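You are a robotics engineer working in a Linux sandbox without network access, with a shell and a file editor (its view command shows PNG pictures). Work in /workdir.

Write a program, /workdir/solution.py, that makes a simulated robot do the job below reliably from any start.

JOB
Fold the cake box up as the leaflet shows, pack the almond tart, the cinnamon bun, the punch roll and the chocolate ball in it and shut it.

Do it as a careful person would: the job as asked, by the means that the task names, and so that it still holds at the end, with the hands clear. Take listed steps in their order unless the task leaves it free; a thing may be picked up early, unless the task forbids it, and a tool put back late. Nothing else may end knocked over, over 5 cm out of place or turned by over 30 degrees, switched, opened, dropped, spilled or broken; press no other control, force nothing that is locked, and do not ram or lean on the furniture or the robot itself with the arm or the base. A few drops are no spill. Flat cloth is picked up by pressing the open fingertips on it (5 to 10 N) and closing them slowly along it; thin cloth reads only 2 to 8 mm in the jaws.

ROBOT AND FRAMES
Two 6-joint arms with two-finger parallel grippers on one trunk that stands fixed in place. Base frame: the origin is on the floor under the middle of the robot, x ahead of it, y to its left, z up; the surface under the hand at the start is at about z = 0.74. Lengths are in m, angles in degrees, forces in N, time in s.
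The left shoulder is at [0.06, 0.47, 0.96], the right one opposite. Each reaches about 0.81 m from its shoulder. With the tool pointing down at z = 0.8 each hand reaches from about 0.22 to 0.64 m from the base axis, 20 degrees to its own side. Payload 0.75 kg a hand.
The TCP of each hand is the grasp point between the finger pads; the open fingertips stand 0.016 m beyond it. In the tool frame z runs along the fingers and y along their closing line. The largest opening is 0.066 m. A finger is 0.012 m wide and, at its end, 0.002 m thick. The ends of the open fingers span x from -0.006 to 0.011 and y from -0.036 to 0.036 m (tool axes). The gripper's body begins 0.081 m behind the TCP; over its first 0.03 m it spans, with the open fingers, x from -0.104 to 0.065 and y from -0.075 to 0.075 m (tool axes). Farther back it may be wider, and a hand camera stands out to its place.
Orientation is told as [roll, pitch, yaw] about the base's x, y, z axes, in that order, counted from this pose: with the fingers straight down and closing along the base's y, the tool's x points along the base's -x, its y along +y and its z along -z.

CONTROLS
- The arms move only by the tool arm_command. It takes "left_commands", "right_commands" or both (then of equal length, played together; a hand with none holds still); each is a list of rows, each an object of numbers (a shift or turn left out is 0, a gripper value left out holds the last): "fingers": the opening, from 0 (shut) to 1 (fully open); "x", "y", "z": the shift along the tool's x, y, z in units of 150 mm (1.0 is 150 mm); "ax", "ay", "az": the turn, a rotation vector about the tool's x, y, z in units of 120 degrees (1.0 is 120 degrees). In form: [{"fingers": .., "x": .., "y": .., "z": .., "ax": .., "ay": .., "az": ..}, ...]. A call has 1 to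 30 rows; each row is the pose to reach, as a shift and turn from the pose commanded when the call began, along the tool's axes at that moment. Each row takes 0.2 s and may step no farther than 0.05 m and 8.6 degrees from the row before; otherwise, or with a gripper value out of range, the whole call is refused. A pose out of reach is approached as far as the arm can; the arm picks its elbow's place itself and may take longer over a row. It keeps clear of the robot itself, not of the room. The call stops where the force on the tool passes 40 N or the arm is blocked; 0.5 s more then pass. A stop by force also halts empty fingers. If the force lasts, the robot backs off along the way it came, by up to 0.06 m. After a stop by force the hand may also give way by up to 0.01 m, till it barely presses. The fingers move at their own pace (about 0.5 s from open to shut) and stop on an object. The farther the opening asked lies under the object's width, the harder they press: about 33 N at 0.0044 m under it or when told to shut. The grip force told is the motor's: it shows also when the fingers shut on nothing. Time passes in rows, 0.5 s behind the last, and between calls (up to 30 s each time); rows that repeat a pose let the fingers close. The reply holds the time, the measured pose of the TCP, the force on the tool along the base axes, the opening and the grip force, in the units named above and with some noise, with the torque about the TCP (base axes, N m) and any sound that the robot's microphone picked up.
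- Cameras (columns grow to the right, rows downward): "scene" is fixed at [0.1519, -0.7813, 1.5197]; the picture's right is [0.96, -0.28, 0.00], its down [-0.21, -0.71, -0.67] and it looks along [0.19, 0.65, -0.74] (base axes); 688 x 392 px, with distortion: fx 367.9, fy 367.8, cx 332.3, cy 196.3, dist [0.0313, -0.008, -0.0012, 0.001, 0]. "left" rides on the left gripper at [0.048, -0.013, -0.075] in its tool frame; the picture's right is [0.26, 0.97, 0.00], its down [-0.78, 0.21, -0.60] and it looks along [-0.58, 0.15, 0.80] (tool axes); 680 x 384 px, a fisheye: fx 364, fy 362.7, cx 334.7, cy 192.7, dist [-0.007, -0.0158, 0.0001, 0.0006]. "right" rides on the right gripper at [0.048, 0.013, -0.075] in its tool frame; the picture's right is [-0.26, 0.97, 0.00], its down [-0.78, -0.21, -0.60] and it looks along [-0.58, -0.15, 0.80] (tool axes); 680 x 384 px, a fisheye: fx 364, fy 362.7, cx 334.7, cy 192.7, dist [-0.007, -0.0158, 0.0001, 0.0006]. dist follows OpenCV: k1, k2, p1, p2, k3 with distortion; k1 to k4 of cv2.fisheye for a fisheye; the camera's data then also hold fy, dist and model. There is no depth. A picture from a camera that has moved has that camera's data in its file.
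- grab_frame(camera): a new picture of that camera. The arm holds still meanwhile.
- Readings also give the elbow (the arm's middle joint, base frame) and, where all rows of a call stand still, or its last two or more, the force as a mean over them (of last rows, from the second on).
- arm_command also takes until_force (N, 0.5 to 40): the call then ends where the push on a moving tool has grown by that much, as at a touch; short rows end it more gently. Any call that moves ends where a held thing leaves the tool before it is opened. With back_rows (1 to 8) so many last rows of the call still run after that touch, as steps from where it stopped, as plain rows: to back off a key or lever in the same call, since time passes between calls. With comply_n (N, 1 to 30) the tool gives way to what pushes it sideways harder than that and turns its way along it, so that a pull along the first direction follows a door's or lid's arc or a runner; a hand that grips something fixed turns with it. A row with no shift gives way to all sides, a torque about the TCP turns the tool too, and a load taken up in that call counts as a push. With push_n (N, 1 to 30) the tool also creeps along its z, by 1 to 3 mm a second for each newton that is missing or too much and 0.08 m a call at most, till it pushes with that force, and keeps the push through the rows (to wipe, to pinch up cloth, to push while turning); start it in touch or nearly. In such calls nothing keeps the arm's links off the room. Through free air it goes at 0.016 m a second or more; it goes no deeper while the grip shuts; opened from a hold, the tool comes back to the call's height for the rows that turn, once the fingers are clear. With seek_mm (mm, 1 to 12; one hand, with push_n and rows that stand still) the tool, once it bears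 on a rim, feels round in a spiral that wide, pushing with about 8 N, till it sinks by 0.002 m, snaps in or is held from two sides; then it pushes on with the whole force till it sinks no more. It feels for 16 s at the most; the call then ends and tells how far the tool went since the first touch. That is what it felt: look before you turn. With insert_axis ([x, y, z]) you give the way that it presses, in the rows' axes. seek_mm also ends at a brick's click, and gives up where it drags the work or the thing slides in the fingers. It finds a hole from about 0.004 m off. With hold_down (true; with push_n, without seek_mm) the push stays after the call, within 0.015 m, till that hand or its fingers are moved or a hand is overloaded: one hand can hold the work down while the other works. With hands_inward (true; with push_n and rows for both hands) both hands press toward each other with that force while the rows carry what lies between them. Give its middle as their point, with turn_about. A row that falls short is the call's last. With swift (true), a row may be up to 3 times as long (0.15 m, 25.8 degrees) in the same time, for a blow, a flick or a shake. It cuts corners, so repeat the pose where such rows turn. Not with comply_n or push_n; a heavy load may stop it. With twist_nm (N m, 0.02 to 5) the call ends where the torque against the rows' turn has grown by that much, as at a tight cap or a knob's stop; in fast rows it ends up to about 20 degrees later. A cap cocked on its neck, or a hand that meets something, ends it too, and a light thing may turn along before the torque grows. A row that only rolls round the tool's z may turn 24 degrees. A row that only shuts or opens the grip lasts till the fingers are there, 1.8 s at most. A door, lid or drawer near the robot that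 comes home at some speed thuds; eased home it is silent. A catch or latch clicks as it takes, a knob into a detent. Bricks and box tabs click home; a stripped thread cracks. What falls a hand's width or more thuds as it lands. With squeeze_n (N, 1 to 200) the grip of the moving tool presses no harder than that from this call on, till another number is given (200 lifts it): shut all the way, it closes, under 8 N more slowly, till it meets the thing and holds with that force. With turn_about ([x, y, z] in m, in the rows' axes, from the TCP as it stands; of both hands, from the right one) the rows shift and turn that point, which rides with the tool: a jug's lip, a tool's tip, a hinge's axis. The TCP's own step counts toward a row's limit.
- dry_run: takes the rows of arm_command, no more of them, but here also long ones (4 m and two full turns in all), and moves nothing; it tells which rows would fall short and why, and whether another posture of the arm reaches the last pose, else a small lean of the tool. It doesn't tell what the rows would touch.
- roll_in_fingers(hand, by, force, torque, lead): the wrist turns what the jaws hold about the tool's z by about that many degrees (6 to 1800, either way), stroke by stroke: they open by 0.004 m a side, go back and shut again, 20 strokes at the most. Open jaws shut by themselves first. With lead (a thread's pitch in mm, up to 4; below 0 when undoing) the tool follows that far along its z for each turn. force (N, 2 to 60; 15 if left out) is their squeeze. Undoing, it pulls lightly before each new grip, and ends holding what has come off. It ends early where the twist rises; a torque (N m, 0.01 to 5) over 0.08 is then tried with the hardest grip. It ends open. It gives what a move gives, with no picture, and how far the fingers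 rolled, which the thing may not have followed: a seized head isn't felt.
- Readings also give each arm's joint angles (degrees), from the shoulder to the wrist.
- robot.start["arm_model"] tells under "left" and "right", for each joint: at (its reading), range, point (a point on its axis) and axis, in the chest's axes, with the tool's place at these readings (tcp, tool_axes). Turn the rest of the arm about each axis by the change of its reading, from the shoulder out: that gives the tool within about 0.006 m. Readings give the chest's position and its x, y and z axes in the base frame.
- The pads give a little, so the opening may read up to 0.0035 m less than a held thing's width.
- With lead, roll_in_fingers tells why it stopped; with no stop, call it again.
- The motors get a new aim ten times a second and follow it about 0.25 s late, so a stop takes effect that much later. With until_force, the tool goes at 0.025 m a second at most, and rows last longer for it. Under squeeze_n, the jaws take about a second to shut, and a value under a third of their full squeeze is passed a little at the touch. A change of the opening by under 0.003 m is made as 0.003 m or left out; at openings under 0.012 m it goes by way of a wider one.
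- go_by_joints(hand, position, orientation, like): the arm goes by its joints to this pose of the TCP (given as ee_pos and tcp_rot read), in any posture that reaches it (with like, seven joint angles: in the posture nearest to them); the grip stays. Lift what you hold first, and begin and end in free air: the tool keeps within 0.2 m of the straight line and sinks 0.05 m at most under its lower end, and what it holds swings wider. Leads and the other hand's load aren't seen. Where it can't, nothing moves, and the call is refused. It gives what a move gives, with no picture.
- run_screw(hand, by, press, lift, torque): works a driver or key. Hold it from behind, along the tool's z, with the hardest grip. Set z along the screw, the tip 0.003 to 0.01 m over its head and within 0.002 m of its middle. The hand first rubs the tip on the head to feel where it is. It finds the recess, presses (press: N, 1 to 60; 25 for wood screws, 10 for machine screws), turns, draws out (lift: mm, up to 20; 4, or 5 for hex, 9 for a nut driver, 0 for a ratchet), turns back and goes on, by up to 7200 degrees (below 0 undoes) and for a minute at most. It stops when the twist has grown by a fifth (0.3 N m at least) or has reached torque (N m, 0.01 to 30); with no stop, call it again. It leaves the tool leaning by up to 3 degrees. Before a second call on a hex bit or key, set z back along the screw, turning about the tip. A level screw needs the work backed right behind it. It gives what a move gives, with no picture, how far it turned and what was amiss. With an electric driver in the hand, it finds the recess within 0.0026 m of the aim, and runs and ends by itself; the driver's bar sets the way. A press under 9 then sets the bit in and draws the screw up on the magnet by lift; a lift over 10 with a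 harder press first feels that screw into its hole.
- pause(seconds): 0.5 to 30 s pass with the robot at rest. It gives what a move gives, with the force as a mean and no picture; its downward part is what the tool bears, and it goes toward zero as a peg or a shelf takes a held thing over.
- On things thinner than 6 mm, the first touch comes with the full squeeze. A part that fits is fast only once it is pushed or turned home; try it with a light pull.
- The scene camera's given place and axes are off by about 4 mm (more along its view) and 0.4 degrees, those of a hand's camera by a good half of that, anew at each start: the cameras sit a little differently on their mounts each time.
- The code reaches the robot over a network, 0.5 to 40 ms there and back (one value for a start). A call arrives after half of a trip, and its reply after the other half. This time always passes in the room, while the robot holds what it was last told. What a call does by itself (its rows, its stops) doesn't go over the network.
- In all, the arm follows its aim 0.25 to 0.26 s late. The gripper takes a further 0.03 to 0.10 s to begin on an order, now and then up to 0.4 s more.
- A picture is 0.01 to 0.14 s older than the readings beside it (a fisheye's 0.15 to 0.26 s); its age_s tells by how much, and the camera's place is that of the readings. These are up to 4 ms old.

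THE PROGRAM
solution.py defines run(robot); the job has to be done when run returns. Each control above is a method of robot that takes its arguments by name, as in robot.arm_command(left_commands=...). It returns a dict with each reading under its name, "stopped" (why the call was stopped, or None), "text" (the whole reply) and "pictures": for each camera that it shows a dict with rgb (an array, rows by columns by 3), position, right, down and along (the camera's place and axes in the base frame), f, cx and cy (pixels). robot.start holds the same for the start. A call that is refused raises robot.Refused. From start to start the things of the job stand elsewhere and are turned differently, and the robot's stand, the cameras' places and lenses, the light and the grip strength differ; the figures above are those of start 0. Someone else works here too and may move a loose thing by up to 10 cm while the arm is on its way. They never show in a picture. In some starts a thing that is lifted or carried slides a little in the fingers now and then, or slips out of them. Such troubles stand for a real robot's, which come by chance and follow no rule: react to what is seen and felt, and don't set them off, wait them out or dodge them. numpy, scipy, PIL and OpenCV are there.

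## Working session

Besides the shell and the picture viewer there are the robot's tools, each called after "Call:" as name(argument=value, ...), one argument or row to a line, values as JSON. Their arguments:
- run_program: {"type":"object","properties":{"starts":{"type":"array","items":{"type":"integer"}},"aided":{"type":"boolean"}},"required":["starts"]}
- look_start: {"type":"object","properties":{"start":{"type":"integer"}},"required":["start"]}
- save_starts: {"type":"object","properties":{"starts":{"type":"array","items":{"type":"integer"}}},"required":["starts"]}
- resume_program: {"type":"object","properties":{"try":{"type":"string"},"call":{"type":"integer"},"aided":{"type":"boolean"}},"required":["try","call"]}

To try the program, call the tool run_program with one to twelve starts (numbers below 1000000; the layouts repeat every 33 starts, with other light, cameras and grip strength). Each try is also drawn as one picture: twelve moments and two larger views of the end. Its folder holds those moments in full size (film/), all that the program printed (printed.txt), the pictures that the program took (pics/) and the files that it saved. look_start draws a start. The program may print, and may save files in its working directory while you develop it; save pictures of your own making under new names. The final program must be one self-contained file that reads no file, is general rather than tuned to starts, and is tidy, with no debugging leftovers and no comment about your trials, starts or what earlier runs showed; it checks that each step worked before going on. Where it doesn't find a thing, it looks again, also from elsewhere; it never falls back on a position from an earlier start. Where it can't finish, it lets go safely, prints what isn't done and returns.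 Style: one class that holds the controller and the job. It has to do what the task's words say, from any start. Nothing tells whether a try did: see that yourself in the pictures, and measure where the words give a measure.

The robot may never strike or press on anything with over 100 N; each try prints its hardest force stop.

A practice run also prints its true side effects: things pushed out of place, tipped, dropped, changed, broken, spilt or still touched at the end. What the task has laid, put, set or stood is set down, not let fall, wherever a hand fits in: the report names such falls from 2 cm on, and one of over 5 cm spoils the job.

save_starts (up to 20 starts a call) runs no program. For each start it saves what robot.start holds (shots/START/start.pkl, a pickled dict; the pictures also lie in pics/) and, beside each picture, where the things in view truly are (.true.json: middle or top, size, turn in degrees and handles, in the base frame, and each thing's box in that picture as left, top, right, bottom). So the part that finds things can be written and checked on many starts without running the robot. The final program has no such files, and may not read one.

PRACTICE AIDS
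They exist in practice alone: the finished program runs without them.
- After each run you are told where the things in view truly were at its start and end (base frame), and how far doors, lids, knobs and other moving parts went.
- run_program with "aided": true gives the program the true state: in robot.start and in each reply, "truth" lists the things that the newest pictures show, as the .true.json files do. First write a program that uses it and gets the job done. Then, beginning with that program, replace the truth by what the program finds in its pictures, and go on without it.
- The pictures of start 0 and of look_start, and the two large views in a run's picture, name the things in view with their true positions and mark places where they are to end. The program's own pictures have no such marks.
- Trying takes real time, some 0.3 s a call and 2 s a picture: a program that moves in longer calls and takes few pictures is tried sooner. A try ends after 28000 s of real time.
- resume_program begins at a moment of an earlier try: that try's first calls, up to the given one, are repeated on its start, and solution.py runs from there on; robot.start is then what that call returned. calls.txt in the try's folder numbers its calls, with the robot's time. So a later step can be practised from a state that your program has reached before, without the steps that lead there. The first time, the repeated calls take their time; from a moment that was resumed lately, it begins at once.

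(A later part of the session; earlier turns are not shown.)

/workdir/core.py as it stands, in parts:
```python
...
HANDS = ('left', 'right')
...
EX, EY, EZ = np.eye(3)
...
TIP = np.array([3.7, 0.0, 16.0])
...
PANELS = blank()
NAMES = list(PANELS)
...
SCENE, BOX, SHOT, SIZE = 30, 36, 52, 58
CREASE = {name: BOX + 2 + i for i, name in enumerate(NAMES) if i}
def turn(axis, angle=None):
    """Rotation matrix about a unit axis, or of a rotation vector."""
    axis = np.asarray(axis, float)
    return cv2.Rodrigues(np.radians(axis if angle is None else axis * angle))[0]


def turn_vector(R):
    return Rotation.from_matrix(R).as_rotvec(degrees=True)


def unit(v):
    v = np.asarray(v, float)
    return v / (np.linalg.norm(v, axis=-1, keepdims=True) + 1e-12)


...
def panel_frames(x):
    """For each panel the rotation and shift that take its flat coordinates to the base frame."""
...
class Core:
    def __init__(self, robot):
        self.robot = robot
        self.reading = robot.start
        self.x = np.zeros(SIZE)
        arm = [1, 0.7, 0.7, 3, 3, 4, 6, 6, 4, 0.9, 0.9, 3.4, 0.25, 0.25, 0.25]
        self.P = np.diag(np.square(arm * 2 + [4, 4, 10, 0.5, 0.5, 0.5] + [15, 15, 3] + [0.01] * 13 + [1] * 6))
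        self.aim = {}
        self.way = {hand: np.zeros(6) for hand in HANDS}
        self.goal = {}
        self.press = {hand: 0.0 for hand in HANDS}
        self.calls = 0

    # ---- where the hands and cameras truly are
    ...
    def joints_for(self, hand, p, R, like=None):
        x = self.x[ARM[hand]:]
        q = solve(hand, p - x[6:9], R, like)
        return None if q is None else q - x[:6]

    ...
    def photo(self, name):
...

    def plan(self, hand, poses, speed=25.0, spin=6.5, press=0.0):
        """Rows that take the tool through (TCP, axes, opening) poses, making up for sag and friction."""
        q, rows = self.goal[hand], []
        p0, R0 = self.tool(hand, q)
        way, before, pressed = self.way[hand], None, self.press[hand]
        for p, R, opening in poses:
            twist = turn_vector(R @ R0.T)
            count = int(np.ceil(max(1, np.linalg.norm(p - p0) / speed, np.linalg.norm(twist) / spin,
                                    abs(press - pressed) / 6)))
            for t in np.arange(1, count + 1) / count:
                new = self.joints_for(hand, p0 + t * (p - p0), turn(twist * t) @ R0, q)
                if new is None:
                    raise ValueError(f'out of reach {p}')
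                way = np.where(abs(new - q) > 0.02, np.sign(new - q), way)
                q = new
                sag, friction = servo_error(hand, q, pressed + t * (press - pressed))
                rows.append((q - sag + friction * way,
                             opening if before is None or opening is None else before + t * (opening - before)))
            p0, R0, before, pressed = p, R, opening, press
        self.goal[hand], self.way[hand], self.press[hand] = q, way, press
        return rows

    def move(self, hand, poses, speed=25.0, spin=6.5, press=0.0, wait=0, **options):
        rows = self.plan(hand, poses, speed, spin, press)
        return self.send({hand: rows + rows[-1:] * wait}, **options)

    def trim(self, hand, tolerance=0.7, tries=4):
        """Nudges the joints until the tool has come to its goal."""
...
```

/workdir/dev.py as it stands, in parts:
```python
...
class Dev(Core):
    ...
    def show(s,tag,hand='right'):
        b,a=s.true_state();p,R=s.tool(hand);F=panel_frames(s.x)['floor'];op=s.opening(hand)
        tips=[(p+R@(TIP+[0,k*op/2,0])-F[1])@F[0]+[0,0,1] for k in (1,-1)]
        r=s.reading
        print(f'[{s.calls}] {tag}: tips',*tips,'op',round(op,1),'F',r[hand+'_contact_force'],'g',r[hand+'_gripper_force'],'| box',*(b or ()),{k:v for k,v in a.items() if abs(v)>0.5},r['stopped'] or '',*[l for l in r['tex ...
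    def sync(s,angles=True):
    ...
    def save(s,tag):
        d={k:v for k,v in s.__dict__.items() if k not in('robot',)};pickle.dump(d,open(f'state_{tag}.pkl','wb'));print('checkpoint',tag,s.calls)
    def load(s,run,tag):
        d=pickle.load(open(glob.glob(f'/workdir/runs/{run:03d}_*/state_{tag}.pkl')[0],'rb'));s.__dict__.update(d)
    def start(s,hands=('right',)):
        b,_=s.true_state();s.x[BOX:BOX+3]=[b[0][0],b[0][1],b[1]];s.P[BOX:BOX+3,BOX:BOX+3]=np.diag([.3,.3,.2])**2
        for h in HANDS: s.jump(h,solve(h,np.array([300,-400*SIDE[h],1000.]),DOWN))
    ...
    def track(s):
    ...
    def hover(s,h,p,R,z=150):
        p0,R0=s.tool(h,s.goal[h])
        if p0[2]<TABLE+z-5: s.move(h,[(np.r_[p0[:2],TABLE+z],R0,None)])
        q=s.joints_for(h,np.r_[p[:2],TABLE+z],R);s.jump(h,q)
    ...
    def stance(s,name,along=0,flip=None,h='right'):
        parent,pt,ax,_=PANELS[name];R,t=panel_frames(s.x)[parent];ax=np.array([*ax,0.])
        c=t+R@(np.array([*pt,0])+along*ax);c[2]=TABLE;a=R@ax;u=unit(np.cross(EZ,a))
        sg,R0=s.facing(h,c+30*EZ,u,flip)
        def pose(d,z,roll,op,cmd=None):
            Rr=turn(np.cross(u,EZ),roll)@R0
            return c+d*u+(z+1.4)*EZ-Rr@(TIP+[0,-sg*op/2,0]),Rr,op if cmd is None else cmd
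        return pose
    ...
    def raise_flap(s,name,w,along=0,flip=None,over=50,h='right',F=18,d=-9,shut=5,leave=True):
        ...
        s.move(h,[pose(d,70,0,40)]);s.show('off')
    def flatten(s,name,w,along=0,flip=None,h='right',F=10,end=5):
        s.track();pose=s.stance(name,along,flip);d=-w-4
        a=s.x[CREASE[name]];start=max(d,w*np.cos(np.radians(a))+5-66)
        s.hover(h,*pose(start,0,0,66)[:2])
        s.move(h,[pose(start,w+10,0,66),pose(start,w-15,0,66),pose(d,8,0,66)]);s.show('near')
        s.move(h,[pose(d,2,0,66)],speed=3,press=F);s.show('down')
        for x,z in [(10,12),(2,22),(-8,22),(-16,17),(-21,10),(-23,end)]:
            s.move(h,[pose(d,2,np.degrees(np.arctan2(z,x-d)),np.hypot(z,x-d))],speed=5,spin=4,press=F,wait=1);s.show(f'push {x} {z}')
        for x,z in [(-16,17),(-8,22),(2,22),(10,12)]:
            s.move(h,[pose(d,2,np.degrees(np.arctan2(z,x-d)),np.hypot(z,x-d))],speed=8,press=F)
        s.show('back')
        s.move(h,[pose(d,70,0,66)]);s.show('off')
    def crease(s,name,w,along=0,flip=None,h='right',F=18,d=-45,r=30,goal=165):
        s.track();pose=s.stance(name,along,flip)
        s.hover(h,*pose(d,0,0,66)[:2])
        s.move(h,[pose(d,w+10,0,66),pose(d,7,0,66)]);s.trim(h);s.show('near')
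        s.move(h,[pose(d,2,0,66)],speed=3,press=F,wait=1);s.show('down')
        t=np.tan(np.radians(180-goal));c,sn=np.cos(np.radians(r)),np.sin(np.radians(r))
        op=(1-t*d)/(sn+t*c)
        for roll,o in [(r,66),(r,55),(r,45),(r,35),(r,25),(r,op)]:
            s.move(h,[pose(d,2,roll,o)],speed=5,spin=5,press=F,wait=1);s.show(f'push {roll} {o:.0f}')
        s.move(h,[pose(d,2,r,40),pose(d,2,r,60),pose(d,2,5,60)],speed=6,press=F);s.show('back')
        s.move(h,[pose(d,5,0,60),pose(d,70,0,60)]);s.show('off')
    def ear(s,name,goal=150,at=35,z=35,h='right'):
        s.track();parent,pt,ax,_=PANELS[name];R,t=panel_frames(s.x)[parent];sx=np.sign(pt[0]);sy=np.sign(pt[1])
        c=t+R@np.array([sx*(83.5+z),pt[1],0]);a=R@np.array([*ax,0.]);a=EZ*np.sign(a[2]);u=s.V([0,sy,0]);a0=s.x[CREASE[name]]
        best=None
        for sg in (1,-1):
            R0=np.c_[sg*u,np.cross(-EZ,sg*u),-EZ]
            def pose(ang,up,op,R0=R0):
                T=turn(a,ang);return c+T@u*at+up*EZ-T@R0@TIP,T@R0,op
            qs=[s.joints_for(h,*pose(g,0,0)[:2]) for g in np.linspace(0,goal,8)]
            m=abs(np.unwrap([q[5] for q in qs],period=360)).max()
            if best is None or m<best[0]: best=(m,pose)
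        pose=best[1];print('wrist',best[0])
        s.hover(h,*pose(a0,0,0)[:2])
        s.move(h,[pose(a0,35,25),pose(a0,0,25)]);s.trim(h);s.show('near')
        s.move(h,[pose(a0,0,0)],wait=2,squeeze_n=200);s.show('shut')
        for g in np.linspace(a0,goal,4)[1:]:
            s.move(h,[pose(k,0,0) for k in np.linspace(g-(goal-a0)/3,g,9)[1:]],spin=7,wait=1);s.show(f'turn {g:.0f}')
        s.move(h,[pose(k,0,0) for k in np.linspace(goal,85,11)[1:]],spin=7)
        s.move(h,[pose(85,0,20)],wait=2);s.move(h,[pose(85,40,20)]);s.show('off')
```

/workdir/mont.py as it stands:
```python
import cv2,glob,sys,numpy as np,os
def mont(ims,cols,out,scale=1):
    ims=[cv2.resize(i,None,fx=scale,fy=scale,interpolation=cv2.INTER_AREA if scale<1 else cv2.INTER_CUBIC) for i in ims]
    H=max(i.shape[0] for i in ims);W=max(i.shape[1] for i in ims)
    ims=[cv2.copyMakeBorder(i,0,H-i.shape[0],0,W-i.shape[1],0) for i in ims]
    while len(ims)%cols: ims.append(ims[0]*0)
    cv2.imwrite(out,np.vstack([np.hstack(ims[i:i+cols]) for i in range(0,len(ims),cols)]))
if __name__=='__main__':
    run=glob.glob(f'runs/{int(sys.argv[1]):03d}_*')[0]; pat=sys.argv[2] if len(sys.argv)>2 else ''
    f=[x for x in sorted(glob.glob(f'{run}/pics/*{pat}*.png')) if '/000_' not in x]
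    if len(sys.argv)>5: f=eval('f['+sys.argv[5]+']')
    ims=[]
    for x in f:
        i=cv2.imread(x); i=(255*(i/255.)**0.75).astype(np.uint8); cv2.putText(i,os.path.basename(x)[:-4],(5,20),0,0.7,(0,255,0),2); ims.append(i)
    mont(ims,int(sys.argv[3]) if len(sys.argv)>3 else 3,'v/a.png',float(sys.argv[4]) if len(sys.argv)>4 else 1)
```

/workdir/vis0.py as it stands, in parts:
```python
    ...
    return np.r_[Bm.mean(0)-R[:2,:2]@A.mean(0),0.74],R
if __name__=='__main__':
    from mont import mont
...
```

Call:
resume_program(
  try="020_start12",
  call=136,
  aided=true,
)

```text
start 12: the program ran to its end; ended at 232 s after 50 calls; force stops 0; side effects: none; picture: runs/025_start12/film.png
truly, at the start (base frame, m): cake box middle [0.43, -0.204, 0.741], turned 166.0 degrees; almond tart middle [0.461, 0.078, 0.752], turned -9.0 degrees; cake box inside top [0.43, -0.205, 0.742], turned 166.0 degrees; cinnamon bun middle [0.375, 0.073, 0.753], turned 63.0 degrees; punch roll middle [0.327, 0.167, 0.752], turned -82.0 degrees; chocolate ball middle [0.531, 0.148, 0.756], turned -118.0 degrees; cake box right side middle [0.324, -0.177, 0.741], turned to -0.0 degrees (shut 90.0, open 0.0); cake box front wall middle [0.457, -0.094, 0.741], turned to -0.0 degrees (shut 90.0, open 0.0); cake box right front ear middle [0.351, -0.067, 0.741], turned to -0.0 degrees (shut 90.0, open 0.0); cake box back wall middle [0.403, -0.314, 0.741], turned to -0.0 degrees (shut 90.0, open 0.0); cake box right back ear middle [0.297, -0.287, 0.741], turned to 0.0 degrees (shut 90.0, open 0.0); cake box wall top middle [0.464, -0.066, 0.741], turned to -0.0 degrees (shut 90.0, open 0.0); cake box left side middle [0.536, -0.23, 0.741], turned to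 -0.0 degrees (shut 90.0, open 0.0); cake box inner wall middle [0.471, -0.039, 0.741], turned to -0.0 degrees (shut 90.0, open 0.0); cake box left front ear middle [0.563, -0.119, 0.741], turned to -0.0 degrees (shut 90.0, open 0.0); cake box left back ear middle [0.509, -0.339, 0.741], turned to 0.0 degrees (shut 90.0, open 0.0)
truly, at the end (base frame, m): cake box middle [0.405, -0.215, 0.741], turned 162.0 degrees; almond tart middle [0.461, 0.078, 0.752], turned -9.0 degrees; cake box inside top [0.405, -0.216, 0.742], turned 162.0 degrees; cinnamon bun middle [0.375, 0.073, 0.753], turned 63.0 degrees; punch roll middle [0.327, 0.167, 0.752], turned -82.0 degrees; chocolate ball middle [0.531, 0.148, 0.756], turned -118.0 degrees; cake box right front ear middle [0.372, -0.106, 0.775], turned to 74.4 degrees (shut 90.0, open 0.0); cake box front wall middle [0.441, -0.107, 0.741], turned to 0.0 degrees (shut 90.0, open 0.0); cake box wall top middle [0.45, -0.081, 0.741], turned to 0.2 degrees (shut 90.0, open 0.0); cake box right side middle [0.317, -0.186, 0.765], turned to 69.0 degrees (shut 90.0, open 0.0); cake box inner wall middle [0.459, -0.054, 0.741], turned to 0.1 degrees (shut 90.0, open 0.0); cake box left front ear middle [0.53, -0.136, 0.765], turned to 0.1 degrees (shut 90.0, open 0.0); cake box left side middle [0.494, -0.245, 0.765], turned to 66.7 degrees (shut 90.0, open 0.0); cake box right back ear middle [0.282, -0.292, 0.765], turned to 0.0 degrees (shut 90.0, open 0.0); cake box back wall middle [0.37, -0.322, 0.741], turned to -0.0 degrees (shut 90.0, open 0.0); cake box left back ear middle [0.459, -0.351, 0.765], turned to 0.1 degrees (shut 90.0, open 0.0)
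truly, parts that move: cake box right side turns from 90 (shut) to 0 (open) degrees: -0 at the start, -0 to 129.4 on the way, 69 at the end; cake box front wall turns from 90 (shut) to 0 (open) degrees: -0 at the start, -0 to 1.1 on the way, 0 at the end; cake box right front ear turns from 90 (shut) to 0 (open) degrees: -0 at the start, -2.6 to 145.7 on the way, 74.4 at the end; cake box back wall turns from 90 (shut) to 0 (open) degrees: -0 at the start, -1.5 to 0.1 on the way, -0 at the end; cake box right back ear turns from 90 (shut) to 0 (open) degrees: 0 at the start, 0 to 0 on the way, 0 at the end; cake box wall top turns from 90 (shut) to 0 (open) degrees: -0 at the start, -0.1 to 0.2 on the way, 0.2 at the end; cake box left side turns from 90 (shut) to 0 (open) degrees: -0 at the start, -0 to 130.4 on the way, 66.7 at the end; cake box inner wall turns from 90 (shut) to 0 (open) degrees: -0 at the start, -0 to 0.1 on the way, 0.1 at the end
2 | box [ 453. -222.  741.] 164.0 0 {'side+': 69.8, 'side-': 66.4} 
[163] push 30 66: tips [-37.1  -0.6   3.6] [-93.7  -0.   36. ] op 65.2 F [4.8, 4.3, 9.1] g 0.1 | box [ 452. -223.  741.] 164.0 0 {'side+': 69.8, 'side-': 86.7} 
[164] push 30 55: tips [-39.5   1.7   3.6] [-86.9   2.   30.8] op 54.6 F [5.2, 3.5, 9.0] g 0.1 | box [ 442. -221.  741.] 165.0 0 {'side+': 69.6, 'side-': 85.9} 
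[165] push 30 45: tips [-41.9   3.    3.8] [-79.8   3.4  25.6] op 43.7 F [9.3, 3.9, 6.4] g 0.0 | box [ 436. -220.  741.] 165.0 0 {'side+': 69.5, 'side-': 90.1} 
[166] push 30 35: tips [-42.8   4.4   3.6] [-72.1   4.8  20.6] op 33.9 F [5.6, 1.2, 11.5] g 0.0 | box [ 434. -220.  741.] 165.0 0 {'side+': 69.5, 'side-': 98.8} 
[167] push 30 25: tips [-44.4   5.    3.4] [-65.2   5.4  15.4] op 24.0 F [2.6, -1.3, 11.6] g 0.0 | box [ 434. -220.  741.] 165.0 0 {'side+': 69.5, 'side-': 107.9} 
[168] push 30 18: tips [-45.5   5.2   3.3] [-60.5   5.4  12. ] op 17.4 F [7.1, 1.2, 11.7] g 0.1 | box [ 434. -220.  741.] 165.0 0 {'side+': 69.5, 'side-': 114.5} 
[169] back: tips [-38.3   4.    2.9] [-98.2   3.9   8.1] op 60.1 F [-6.2, -4.1, 12.3] g 0.0 | box [ 427. -218.  741.] 166.0 0 {'side+': 69.3, 'side-': 67.3} 
[170] off: tips [-38.5  -0.5  70.7] [-98.7  -0.5  70.8] op 60.2 F [0.4, 0.5, -3.5] g 0.0 | box [ 427. -217.  741.] 166.0 0 {'side+': 69.3, 'side-': 67.3} 
checkpoint a 171
wrist 118.09375843071415
[178] near: tips [ 108.9 -120.5   35. ] [  83.7 -120.3   34.9] op 25.2 F [2.8, 2.3, -3.3] g 0.0 | box [ 427. -217.  741.] 166.0 0 {'side+': 69.3, 'side-': 67.3} 
[179] shut: tips [  95.8 -122.7   36.9] [  95.  -122.7   36.9] op 0.8 F [1.9, 2.4, 0.0] g 33.3 | box [ 410. -215.  743.] 163.0 1 {'front': 1.1, 'back': -1.5, 'side+': 89.8, 'side-': 66.7, 'ear+': -2.6} 
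[180] turn 50: tips [  69.5 -109.6   36.4] [  69.  -109.    36.4] op 0.8 F [7.3, 6.9, 0.4] g 32.7 | box [ 408. -215.  742.] 163.0 1 {'front': 0.9, 'back': -1.1, 'side+': 91.2, 'side-': 66.7, 'ear+': 47.0} 
[181] turn 100: tips [ 61.1 -80.6  36.5] [ 61.3 -79.8  36.5] op 0.8 F [5.6, 6.1, 0.1] g 32.9 | box [ 406. -215.  741.] 162.0 0 {'side+': 91.4, 'side-': 66.7, 'ear+': 95.9} 
[182] turn 150: tips [ 77.5 -55.5  36.7] [ 78.3 -55.   36.7] op 0.9 F [5.9, 5.0, 0.8] g 32.6 | box [ 406. -215.  741.] 161.0 0 {'side+': 92.2, 'side-': 66.7, 'ear+': 145.7} 
[185] off: tips [ 61.9 -99.4  72.5] [ 60.1 -79.6  72.4] op 19.8 F [0.9, -0.1, -5.3] g 0.0 | box [ 405. -215.  741.] 162.0 0 {'side+': 69.0, 'side-': 66.7, 'ear+': 74.5} 
checkpoint b 186
```

```bash
cd /workdir && head -22 runs/025_start12/printed.txt
```

```text
[144] near: tips [103.4  -1.3   8.8] [37.8 -0.9  8.9] op 65.6 F [-2.8, -3.7, 1.9] g 0.1 | box [ 432. -214.  741.] 166.0 0 {'side+': 67.1, 'side-': 67.3} 
[145] down: tips [104.   -0.5   3.5] [38.7  0.   3.3] op 65.3 F [-0.9, -1.4, 10.0] g 0.0 | box [ 432. -214.  741.] 166.0 0 {'side+': 67.1, 'side-': 67.3} 
[146] push 30 66: tips [94.9  0.6 35. ] [38.6  0.1  3.3] op 64.6 F [-8.5, -4.5, 13.0] g 0.1 | box [ 432. -214.  741.] 166.0 0 {'side+': 87.5, 'side-': 67.3} 
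[147] push 30 55: tips [88.3  0.6 29.9] [41.9  0.2  3.4] op 53.4 F [-10.9, -4.7, 13.5] g 0.1 | box [ 436. -215.  741.] 165.0 0 {'side+': 93.0, 'side-': 67.2} 
[148] push 30 45: tips [80.2 -0.2 25.7] [42.1 -0.6  3.8] op 44.0 F [-10.2, -5.8, 14.2] g 0.0 | box [ 439. -215.  741.] 165.0 0 {'side+': 100.7, 'side-': 67.0} 
[149] push 30 35: tips [71.9 -0.6 19.9] [42.8 -0.9  3.4] op 33.5 F [-11.0, -5.4, 16.1] g 0.1 | box [ 442. -216.  741.] 165.0 0 {'side+': 109.1, 'side-': 67.0} 
[150] push 30 25: tips [63.4 -1.3 15.2] [43.  -1.6  3.5] op 23.5 F [-10.4, -4.3, 14.6] g 0.0 | box [ 447. -217.  741.] 165.0 0 {'side+': 116.6, 'side-': 66.8} 
[151] push 30 18: tips [59.7 -1.1 12.2] [44.8 -1.3  3.6] op 17.2 F [-12.3, -5.3, 16.0] g 0.1 | box [ 449. -217.  741.] 164.0 0 {'side+': 128.8, 'side-': 66.8} 
[152] back: tips [96.4 -1.7  8.7] [36.6 -1.8  3.5] op 60.0 F [6.2, 4.7, 5.9] g 0.7 | box [ 456. -219.  741.] 164.0 0 {'side+': 69.9, 'side-': 66.4} 
[153] off: tips [97.7 -0.3 71.3] [37.7  0.  71.7] op 60.0 F [0.1, 0.2, -3.9] g 0.0 | box [ 453. -222.  741.] 164.0 0 {'side+': 69.8, 'side-': 66.4} 
[161] near: tips [-39.1  -1.2   9.6] [-105.    -0.7    9.5] op 65.9 F [-9.7, -4.4, 2.3] g 0.0 | box [ 453. -222.  741.] 164.0 0 {'side+': 69.8, 'side-': 66.4} 
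[162] down: tips [-39.4  -1.6   2.8] [-105.3   -1.1    2.7] op 65.9 F [3.6, 0.4, 12.7] g 0.2 | box [ 453. -222.  741.] 164.0 0 {'side+': 69.8, 'side-': 66.4} 
[163] push 30 66: tips [-37.1  -0.6   3.6] [-93.7  -0.   36. ] op 65.2 F [4.8, 4.3, 9.1] g 0.1 | box [ 452. -223.  741.] 164.0 0 {'side+': 69.8, 'side-': 86.7} 
[164] push 30 55: tips [-39.5   1.7   3.6] [-86.9   2.   30.8] op 54.6 F [5.2, 3.5, 9.0] g 0.1 | box [ 442. -221.  741.] 165.0 0 {'side+': 69.6, 'side-': 85.9} 
[165] push 30 45: tips [-41.9   3.    3.8] [-79.8   3.4  25.6] op 43.7 F [9.3, 3.9, 6.4] g 0.0 | box [ 436. -220.  741.] 165.0 0 {'side+': 69.5, 'side-': 90.1} 
[166] push 30 35: tips [-42.8   4.4   3.6] [-72.1   4.8  20.6] op 33.9 F [5.6, 1.2, 11.5] g 0.0 | box [ 434. -220.  741.] 165.0 0 {'side+': 69.5, 'side-': 98.8} 
[167] push 30 25: tips [-44.4   5.    3.4] [-65.2   5.4  15.4] op 24.0 F [2.6, -1.3, 11.6] g 0.0 | box [ 434. -220.  741.] 165.0 0 {'side+': 69.5, 'side-': 107.9} 
[168] push 30 18: tips [-45.5   5.2   3.3] [-60.5   5.4  12. ] op 17.4 F [7.1, 1.2, 11.7] g 0.1 | box [ 434. -220.  741.] 165.0 0 {'side+': 69.5, 'side-': 114.5} 
[169] back: tips [-38.3   4.    2.9] [-98.2   3.9   8.1] op 60.1 F [-6.2, -4.1, 12.3] g 0.0 | box [ 427. -218.  741.] 166.0 0 {'side+': 69.3, 'side-': 67.3} 
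[170] off: tips [-38.5  -0.5  70.7] [-98.7  -0.5  70.8] op 60.2 F [0.4, 0.5, -3.5] g 0.0 | box [ 427. -217.  741.] 166.0 0 {'side+': 69.3, 'side-': 67.3} 
checkpoint a 171
wrist 118.09375843071415
```

```bash
cd /workdir && python3 - <<'EOF'
import re
s=open('core.py').read()
s=s.replace("""        self.calls = 0
""","""        self.gap = {hand: 66.0 for hand in HANDS}
        self.calls = 0
""",1)
s=s.replace("way, before, pressed = self.way[hand], None, self.press[hand]","way, before, pressed = self.way[hand], self.gap[hand], self.press[hand]")
s=s.replace("""            twist = turn_vector(R @ R0.T)
            count = int(np.ceil(max(1, np.linalg.norm(p - p0) / speed, np.linalg.norm(twist) / spin,
                                    abs(press - pressed) / 6)))""","""            twist = turn_vector(R @ R0.T)
            opening = before if opening is None else opening
            count = int(np.ceil(max(1, np.linalg.norm(p - p0) / speed, np.linalg.norm(twist) / spin,
                                    abs(press - pressed) / 6, abs(opening - before) / jaws)))""")
s=s.replace("""                rows.append((q - sag + friction * way,
                             opening if before is None or opening is None else before + t * (opening - before)))""","""                rows.append((q - sag + friction * way, before + t * (opening - before)))""")
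s=s.replace("self.goal[hand], self.way[hand], self.press[hand] = q, way, press","self.goal[hand], self.way[hand], self.press[hand], self.gap[hand] = q, way, press, before")
s=s.replace("def plan(self, hand, poses, speed=25.0, spin=6.5, press=0.0):","def plan(self, hand, poses, speed=25.0, spin=6.5, press=0.0, jaws=66.0):")
s=s.replace("""press=0.0, wait=0, **options):
        rows = self.plan(hand, poses, speed, spin, press)""","""press=0.0, jaws=66.0, wait=0, **options):
        rows = self.plan(hand, poses, speed, spin, press, jaws)""")
open('core.py','w').write(s)
s=open('dev.py').read()
i=s.index("    def crease(");j=s.index("    def ear(")
s=s[:i]+'''    def crease(s,name,w,along=0,flip=None,h='right',F=22,d=-45,r=33,goal=165,drift=0.4):
        s.track();pose=s.stance(name,along,flip)
        s.hover(h,*pose(d,0,0,66)[:2])
        s.move(h,[pose(d,w+10,0,66),pose(d,7,0,66)]);s.trim(h);s.show('near')
        s.move(h,[pose(d,2,0,66)],speed=3,press=F,wait=1);s.show('down')
        t=np.tan(np.radians(180-goal));c,sn=np.cos(np.radians(r)),np.sin(np.radians(r))
        op=(1-t*d)/(sn+t*c)
        d-=5
        s.move(h,[pose(d,2,r,66)],spin=5,press=F);s.show('rolled')
        for o in (42,op):
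            s.move(h,[pose(d-drift*(66-o),2,r,o)],jaws=3.3,press=F,wait=1);s.show(f'push {o:.0f}')
        d-=drift*(66-op)
        s.move(h,[pose(d,2,r,60)],jaws=5,press=F);s.move(h,[pose(d,2,5,60)],press=F);s.show('back')
        s.move(h,[pose(d,5,0,60),pose(d,70,0,60)]);s.show('off')
'''+s[j:]
s=s.replace("s.__dict__.update(d)\n","s.__dict__.update(d)\n        if 'gap' not in d: s.gap={h:s.opening(h) for h in HANDS}\n")
s=s.replace("r[hand+'_contact_force'],'g'","np.round(r[hand+'_contact_force']@F[0]),'g'")
open('dev.py','w').write(s)
EOF
cat > solution.py <<'EOF'
import sys;sys.path.insert(0,'/workdir')
from dev import *
def run(robot):
    s=Dev(robot);s.load(20,'d');h='right'
    s.photo('scene')
    s.crease('side+',52.1);s.photo('scene')
    s.crease('side-',52.1);s.photo('scene');s.save('a')
EOF
```

```text
(no output)
```

Call:
resume_program(
  try="020_start12",
  call=136,
  aided=true,
)

```text
start 12: the program ran to its end; ended at 215 s after 31 calls; force stops 0; side effects: none; picture: runs/026_start12/film.png
truly, at the start (base frame, m): cake box middle [0.43, -0.204, 0.741], turned 166.0 degrees; almond tart middle [0.461, 0.078, 0.752], turned -9.0 degrees; cake box inside top [0.43, -0.205, 0.742], turned 166.0 degrees; cinnamon bun middle [0.375, 0.073, 0.753], turned 63.0 degrees; punch roll middle [0.327, 0.167, 0.752], turned -82.0 degrees; chocolate ball middle [0.531, 0.148, 0.756], turned -118.0 degrees; cake box right side middle [0.324, -0.177, 0.741], turned to -0.0 degrees (shut 90.0, open 0.0); cake box front wall middle [0.457, -0.094, 0.741], turned to -0.0 degrees (shut 90.0, open 0.0); cake box right front ear middle [0.351, -0.067, 0.741], turned to -0.0 degrees (shut 90.0, open 0.0); cake box back wall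 middle [0.403, -0.314, 0.741], turned to -0.0 degrees (shut 90.0, open 0.0); cake box right back ear middle [0.297, -0.287, 0.741], turned to 0.0 degrees (shut 90.0, open 0.0); cake box wall top middle [0.464, -0.066, 0.741], turned to -0.0 degrees (shut 90.0, open 0.0); cake box left side middle [0.536, -0.23, 0.741], turned to -0.0 degrees (shut 90.0, open 0.0); cake box inner wall middle [0.471, -0.039, 0.741], turned to -0.0 degrees (shut 90.0, open 0.0); cake box left front ear middle [0.563, -0.119, 0.741], turned to -0.0 degrees (shut 90.0, open 0.0); cake box left back ear middle [0.509, -0.339, 0.741], turned to 0.0 degrees (shut 90.0, open 0.0)
truly, at the end (base frame, m): cake box middle [0.414, -0.215, 0.741], turned 170.0 degrees; almond tart middle [0.461, 0.078, 0.752], turned -9.0 degrees; cake box inside top [0.413, -0.216, 0.742], turned 170.0 degrees; cinnamon bun middle [0.375, 0.073, 0.753], turned 63.0 degrees; punch roll middle [0.327, 0.167, 0.752], turned -82.0 degrees; chocolate ball middle [0.531, 0.148, 0.756], turned -118.0 degrees; cake box left side middle [0.505, -0.232, 0.765], turned to 68.5 degrees (shut 90.0, open 0.0); cake box left front ear middle [0.525, -0.119, 0.765], turned to 0.0 degrees (shut 90.0, open 0.0); cake box left back ear middle [0.485, -0.342, 0.765], turned to 0.2 degrees (shut 90.0, open 0.0); cake box front wall middle [0.434, -0.103, 0.741], turned to 0.0 degrees (shut 90.0, open 0.0); cake box back wall middle [0.393, -0.326, 0.741], turned to -0.0 degrees (shut 90.0, open 0.0); cake box wall top middle [0.439, -0.076, 0.741], turned to -0.0 degrees (shut 90.0, open 0.0); cake box right side middle [0.326, -0.199, 0.767], turned to 78.4 degrees (shut 90.0, open 0.0); cake box inner wall middle [0.444, -0.048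, 0.741], turned to -0.0 degrees (shut 90.0, open 0.0); cake box right front ear middle [0.341, -0.087, 0.765], turned to -10.7 degrees (shut 90.0, open 0.0); cake box leaflet middle [0.729, -0.165, 0.873], turned -95.0 degrees
truly, parts that move: cake box right side turns from 90 (shut) to 0 (open) degrees: -0 at the start, -0 to 151.2 on the way, 78.4 at the end; cake box front wall turns from 90 (shut) to 0 (open) degrees: -0 at the start, -0 to 0.2 on the way, 0 at the end; cake box right front ear turns from 90 (shut) to 0 (open) degrees: -0 at the start, -25.8 to -0 on the way, -10.7 at the end; cake box back wall turns from 90 (shut) to 0 (open) degrees: -0 at the start, -0 to 0.1 on the way, -0 at the end; cake box right back ear turns from 90 (shut) to 0 (open) degrees: 0 at the start, -25.9 to 0 on the way, -10.7 at the end; cake box wall top turns from 90 (shut) to 0 (open) degrees: -0 at the start, -0 to -0 on the way, -0 at the end; cake box left side turns from 90 (shut) to 0 (open) degrees: -0 at the start, -0 to 125.4 on the way, 68.5 at the end; cake box inner wall turns from 90 (shut) to 0 (open) degrees: -0 at the start, -0 to -0 on the way, -0 at the end
[144] near: tips [103.9  -0.2   8.3] [38.3  0.2  8.3] op 65.6 F [3. 5. 2.] g 0.1 | box [ 432. -214.  741.] 166.0 0 {'side+': 67.1, 'side-': 67.3} 
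[145] down: tips [103.4   0.2   3.2] [37.9  0.5  3.3] op 65.5 F [ 1.  2. 14.] g 0.0 | box [ 432. -214.  741.] 166.0 0 {'side+': 67.1, 'side-': 67.3} 
[146] rolled: tips [89.2 -0.3 37.4] [35.2 -0.4  3.4] op 63.8 F [ 9.  7. 18.] g 0.1 | box [ 435. -214.  741.] 166.0 0 {'side+': 91.0, 'side-': 67.2} 
[147] push 42: tips [64.4 -1.4 25.1] [30.7 -1.9  3.4] op 40.1 F [11.  7. 17.] g 0.1 | box [ 441. -214.  741.] 165.0 0 {'side+': 118.2, 'side-': 67.0} 
[148] push 17: tips [36.  -5.1 14.1] [19.7 -5.4  3.6] op 19.4 F [ 9.  4. 19.] g 6.9 | box [ 458. -214.  741.] 166.0 0 {'side+': 151.2, 'side-': 66.7, 'ear+': -25.8, 'heel+': -25.9} 
[150] back: tips [74.9 -4.   8.7] [15.1 -4.6  3.5] op 60.0 F [-5. -7.  7.] g 0.1 | box [ 461. -216.  741.] 166.0 0 {'side+': 79.2, 'side-': 66.7, 'ear+': -10.7, 'heel+': -10.7} 
[151] off: tips [73.1 -1.  71.9] [13.  -0.7 72.2] op 60.1 F [ 1.  1. -5.] g 0.0 | box [ 460. -219.  741.] 166.0 0 {'side+': 79.1, 'side-': 66.7, 'ear+': -10.7, 'heel+': -10.7} 
[159] near: tips [-38.    0.7   8.6] [-104.     0.5    8.5] op 66.0 F [7. 4. 1.] g 0.1 | box [ 442. -220.  741.] 168.0 0 {'side+': 79.0, 'side-': 51.8, 'ear+': -10.7} 
[160] down: tips [-38.2   0.8   2.5] [-104.2    0.6    2.2] op 66.0 F [-2. -2. 16.] g 0.0 | box [ 442. -220.  741.] 168.0 0 {'side+': 79.0, 'side-': 51.9, 'ear+': -10.7} 
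[161] rolled: tips [-35.8   1.    3.6] [-90.2   2.4  38.7] op 64.8 F [-7. -5.  9.] g 0.0 | box [ 441. -220.  741.] 168.0 0 {'side+': 79.0, 'side-': 69.1, 'ear+': -10.7, 'heel+': -10.7} 
[162] push 42: tips [-28.3   5.    3.7] [-64.9   5.8  27.4] op 43.6 F [-8. -4.  9.] g 0.1 | box [ 429. -220.  741.] 169.0 0 {'side+': 78.6, 'side-': 93.2, 'ear+': -10.7, 'heel+': -10.7} 
[163] push 17: tips [-22.3   6.    3.7] [-36.3   6.4  12.9] op 16.8 F [-7. -4.  9.] g 0.0 | box [ 420. -218.  741.] 169.0 0 {'side+': 78.5, 'side-': 125.4, 'ear+': -10.7, 'heel+': -10.7} 
[165] back: tips [-15.8   4.4   3. ] [-75.    4.2   8.3] op 59.5 F [ 4.  6. 17.] g 0.0 | box [ 414. -215.  741.] 170.0 0 {'side+': 78.4, 'side-': 68.5, 'ear+': -10.7, 'heel+': -10.7} 
[166] off: tips [-14.5  -0.6  72.1] [-74.1  -0.8  72.1] op 59.6 F [-0. -1. -4.] g 0.0 | box [ 414. -215.  741.] 170.0 0 {'side+': 78.4, 'side-': 68.5, 'ear+': -10.7} 
checkpoint a 167
```

```bash
cd /workdir && cat tab.py | head -30; cat > lay.py <<'EOF'
import json,glob,numpy as np,cv2
from core import *
def things(k):
    T={}
    for f in glob.glob(f'shots/{k}/pics/*.true.json'):
        for t in json.load(open(f))['things']: T[t['name']]=t
    return T
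if __name__=='__main__':
  ims=[]
  for k in range(33):
    T=things(k);im=np.full((300,200,3),255,np.uint8)
    P=lambda p:(int(p[0]/4.5),int(120-p[1]/4.5))
    b=T.get('cake box')
    if b:
        x=np.zeros(SIZE);x[BOX:BOX+3]=[b['centre'][0]*1000,b['centre'][1]*1000,b['yaw']];F=panel_frames(x)
        for n in NAMES: cv2.polylines(im,[np.int32([P(F[n][0]@[*c,0]+F[n][1]) for c in PANELS[n][3]])],True,(0,100,200))
    for n,t in T.items():
        if n in('almond tart','cinnamon bun','punch roll','chocolate ball'): cv2.circle(im,P(np.array(t['centre'])*1000),6,(0,0,255),-1)
        elif 'leaflet' in n or not n.startswith('cake'):
            if 'centre' not in t: continue
            c=np.array(t['centre'])*1000;R=turn(EZ,t['yaw']);sx,sy=np.array(t['size'][:2])*500
            cv2.polylines(im,[np.int32([P(c+R@[a*sx,d*sy,0]) for a,d in((1,1),(1,-1),(-1,-1),(-1,1))])],True,(0,150,0) if 'leaflet' in n else (255,0,255))
    for s in(1,-1): cv2.circle(im,P((60,470*s)),int(600/4.5),(200,150,150))
    cv2.line(im,P((180,600)),P((180,-600)),(0,0,0));cv2.putText(im,str(k),(2,14),0,.5,(0,0,0));cv2.rectangle(im,(0,0),(199,299),(0,0,0))
    ims.append(im)
  from mont import mont
  mont(ims,9,'v/a.png')
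EOF
python3 lay.py
```

```text
import json,pickle,glob,numpy as np
names=set()
for i in range(33):
    T={}
    for f in glob.glob(f'shots/{i}/pics/*.true.json'):
        for t in json.load(open(f))['things']: T[t['name']]=t
    names|=set(T)
    s=pickle.load(open(f'shots/{i}/start.pkl','rb'))
    b=T['cake box']
    print(i,b['centre'],b['size'],b['yaw'],'|',*[ (n.split()[1],T[n]['centre'][:2],T[n]['size'],T[n]['yaw']) if n in T else None for n in ['almond tart','cinnamon bun','punch roll','chocolate ball']])
    print('    ',s['left_ee_pos'],s['right_ee_pos'],s['chest position'],s['pictures']['scene']['position'],s['pictures']['scene']['f'],s['pictures']['left']['f'],s['arm_model']['left']['point'][0])
print(names)
```

View /workdir/v/a.png

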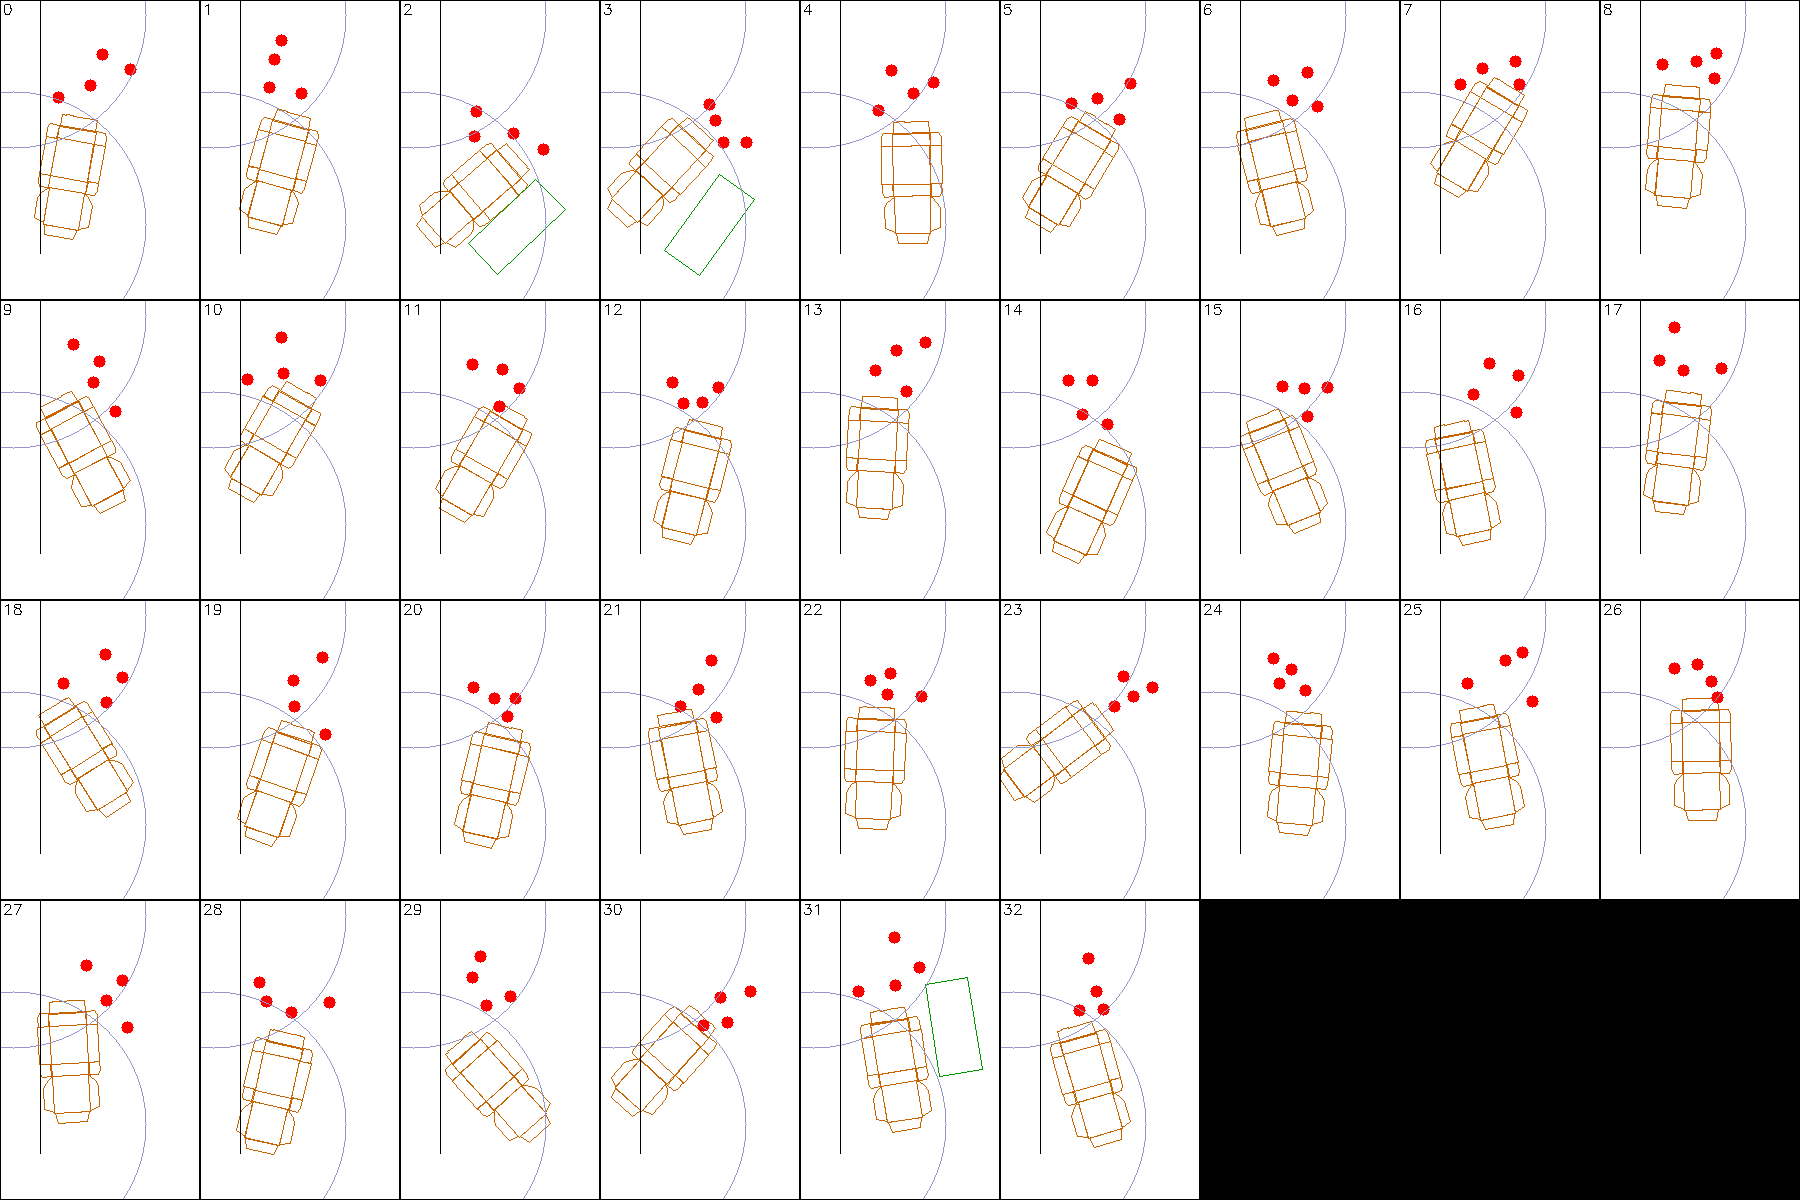

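```bash
cd /workdir && python3 - <<'EOF'
import pickle,cv2,numpy as np
from mont import mont
from lay import things
ims=[]
for k in (30,21,26,11,23,2):
    s=pickle.load(open(f'shots/{k}/start.pkl','rb'))
    im=(255*(s['pictures']['scene']['rgb'][...,::-1]/255.)**0.75).astype(np.uint8).copy();cv2.putText(im,str(k),(5,20),0,.7,(0,255,0),2);ims.append(im)
    T=things(k);print(k,[(n[:5],t['centre']) for n,t in T.items() if not n.startswith('cake')],T['cake box']['centre'],T['cake box']['yaw'])
mont(ims,2,'v/a.png')
EOF
```

```text
30 [('almon', [0.466, -0.026, 0.754]), ('cinna', [0.573, -0.009, 0.753]), ('punch', [0.678, 0.13, 0.752]), ('choco', [0.542, 0.1, 0.756])] [0.333, -0.13, 0.741] 138.0
21 [('almon', [0.363, 0.06, 0.752]), ('cinna', [0.501, 0.266, 0.753]), ('punch', [0.445, 0.139, 0.752]), ('choco', [0.522, 0.012, 0.756])] [0.373, -0.157, 0.741] -169.0
26 [('almon', [0.335, 0.232, 0.752]), ('cinna', [0.503, 0.174, 0.753]), ('punch', [0.437, 0.248, 0.752]), ('choco', [0.527, 0.103, 0.757])] [0.455, -0.099, 0.741] -179.0
11 [('almon', [0.327, 0.252, 0.752]), ('cinna', [0.459, 0.226, 0.753]), ('punch', [0.539, 0.141, 0.752]), ('choco', [0.449, 0.059, 0.758])] [0.41, -0.125, 0.741] 150.0
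23 [('almon', [0.516, 0.062, 0.752]), ('cinna', [0.685, 0.146, 0.753]), ('punch', [0.557, 0.194, 0.752]), ('choco', [0.599, 0.107, 0.756])] [0.309, -0.1, 0.741] 127.0
2 [('almon', [0.511, -0.059, 0.752]), ('cinna', [0.345, 0.038, 0.753]), ('punch', [0.334, -0.075, 0.752]), ('choco', [0.645, -0.131, 0.756])] [0.383, -0.293, 0.741] 131.0
```

View /workdir/v/a.png

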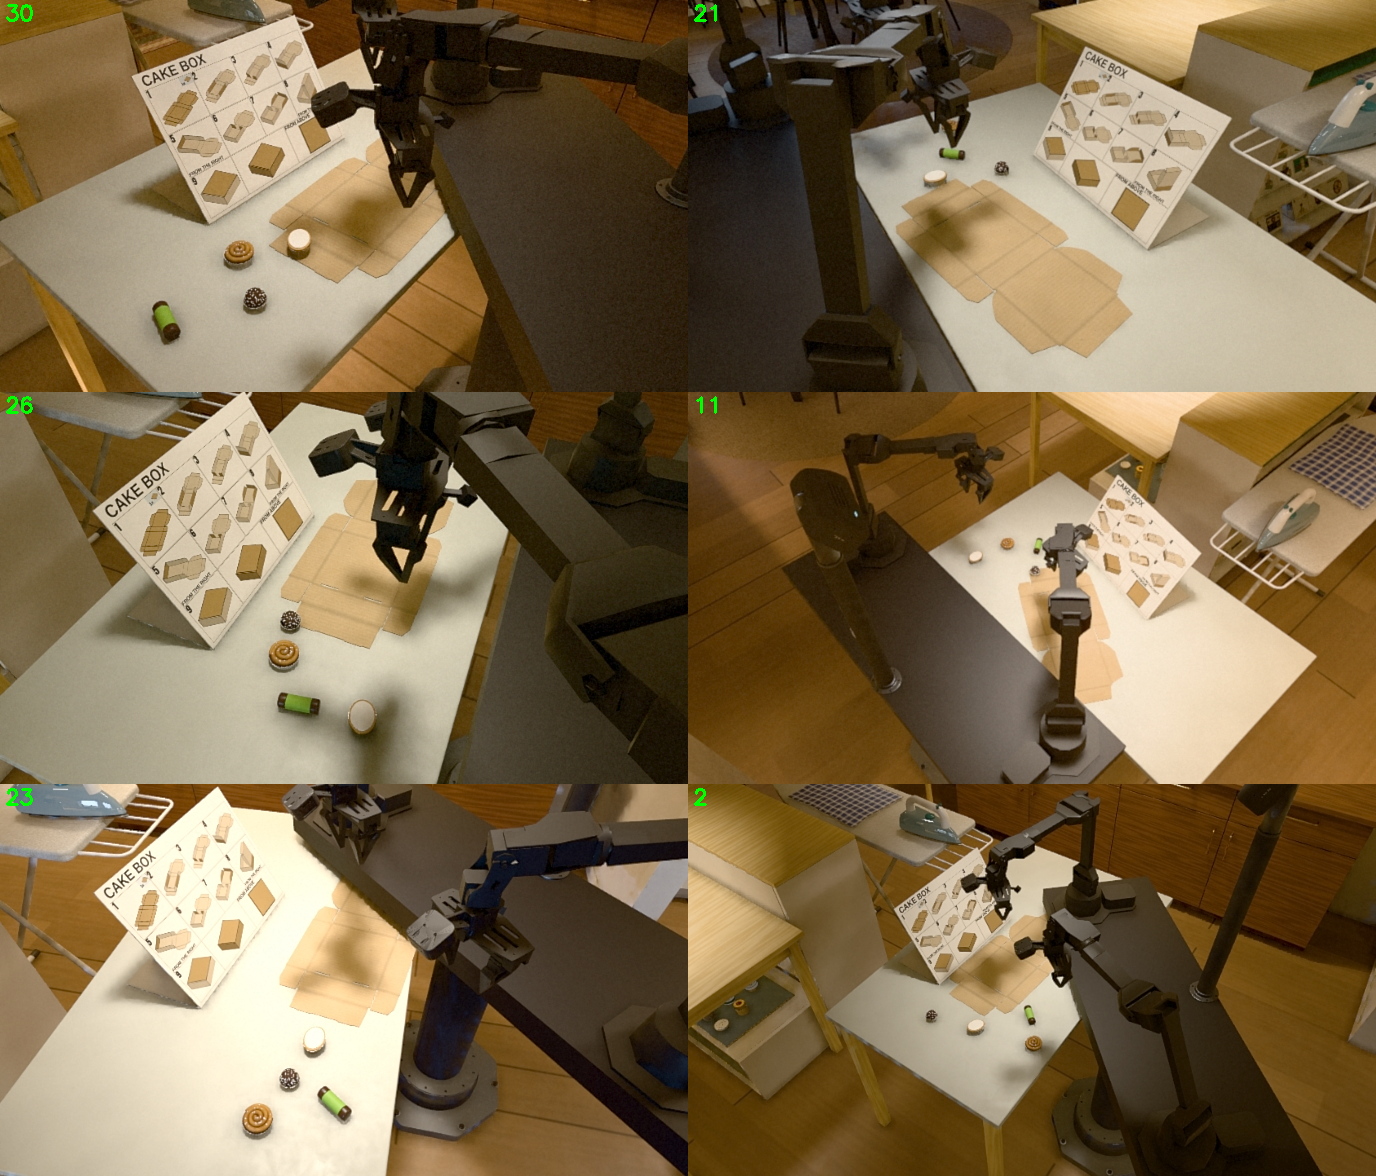

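```bash
cd /workdir && python3 - <<'EOF'
s=open('dev.py').read()
i=s.index("    def flatten(")
s=s[:i]+'''    def held(s,name,spot,toward,h,span):
        """pose(angle,back,op) of a hand that pinches the panel at spot with its fingers along toward"""
        def make(sg):
            z=unit(np.array([*toward,0.]));A=np.c_[np.cross(sg*EZ,z),sg*EZ,z]
            def pose(angle,back=0,op=0):
                x=s.x.copy();x[CREASE[name]]=angle;R,t=panel_frames(x)[name]
                return t+R@(np.array([*spot,0])-back*z)-R@A@TIP,R@A,op
            return pose
        def cost(pose):
            qs=[s.joints_for(h,*pose(g)[:2]) for g in np.linspace(*span,8)]
            if any(q is None for q in qs): return 1e9
            return abs(np.unwrap([q[5] for q in qs],period=360)).max()
        c=[(cost(make(sg)),sg) for sg in (1,-1)];print('wrist',c)
        return make(min(c)[1])
    def bend(s,name,spot,toward,goal,rest,h='right',gap=24):
        s.track();a0=s.x[CREASE[name]];pose=s.held(name,spot,toward,h,(a0,goal))
        s.hover(h,*pose(a0,60)[:2])
        s.move(h,[pose(a0,40,gap),pose(a0,0,gap)]);s.trim(h);s.show('near')
        s.move(h,[pose(a0)],wait=2,squeeze_n=200);s.show('shut')
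        s.move(h,[pose(k) for k in np.linspace(a0,goal,int((goal-a0)/6.2)+2)[1:]],spin=7,wait=1);s.show(f'turn {goal:.0f}')
        s.move(h,[pose(k) for k in np.linspace(goal,rest,int((goal-rest)/6.2)+2)[1:]],spin=7)
        s.move(h,[pose(rest,0,20)],wait=2);s.move(h,[pose(rest,45,20)]);s.show('off')
'''
open('dev.py','w').write(s)
EOF
cat > solution.py <<'EOF'
import sys;sys.path.insert(0,'/workdir')
from dev import *
def run(robot):
    s=Dev(robot);s.load(20,'d');h='right'
    s.photo('scene')
    for k,t in ((1,'+'),(-1,'-')):
        s.bend('side'+t,(k*(83.5+34),0),(-k,0),146,79);s.photo('scene')
    s.save('a')
    for k,t in ((1,'+'),(-1,'-')):
        s.bend('ear'+t,(k*(83.5+35),-84.7-33),(-k,0),155,82);s.photo('scene')
    s.save('b')
    s.raise_flap('top',55.3,d=-7,over=45);s.photo('scene');s.save('c')
EOF
```

```text
(no output)
```

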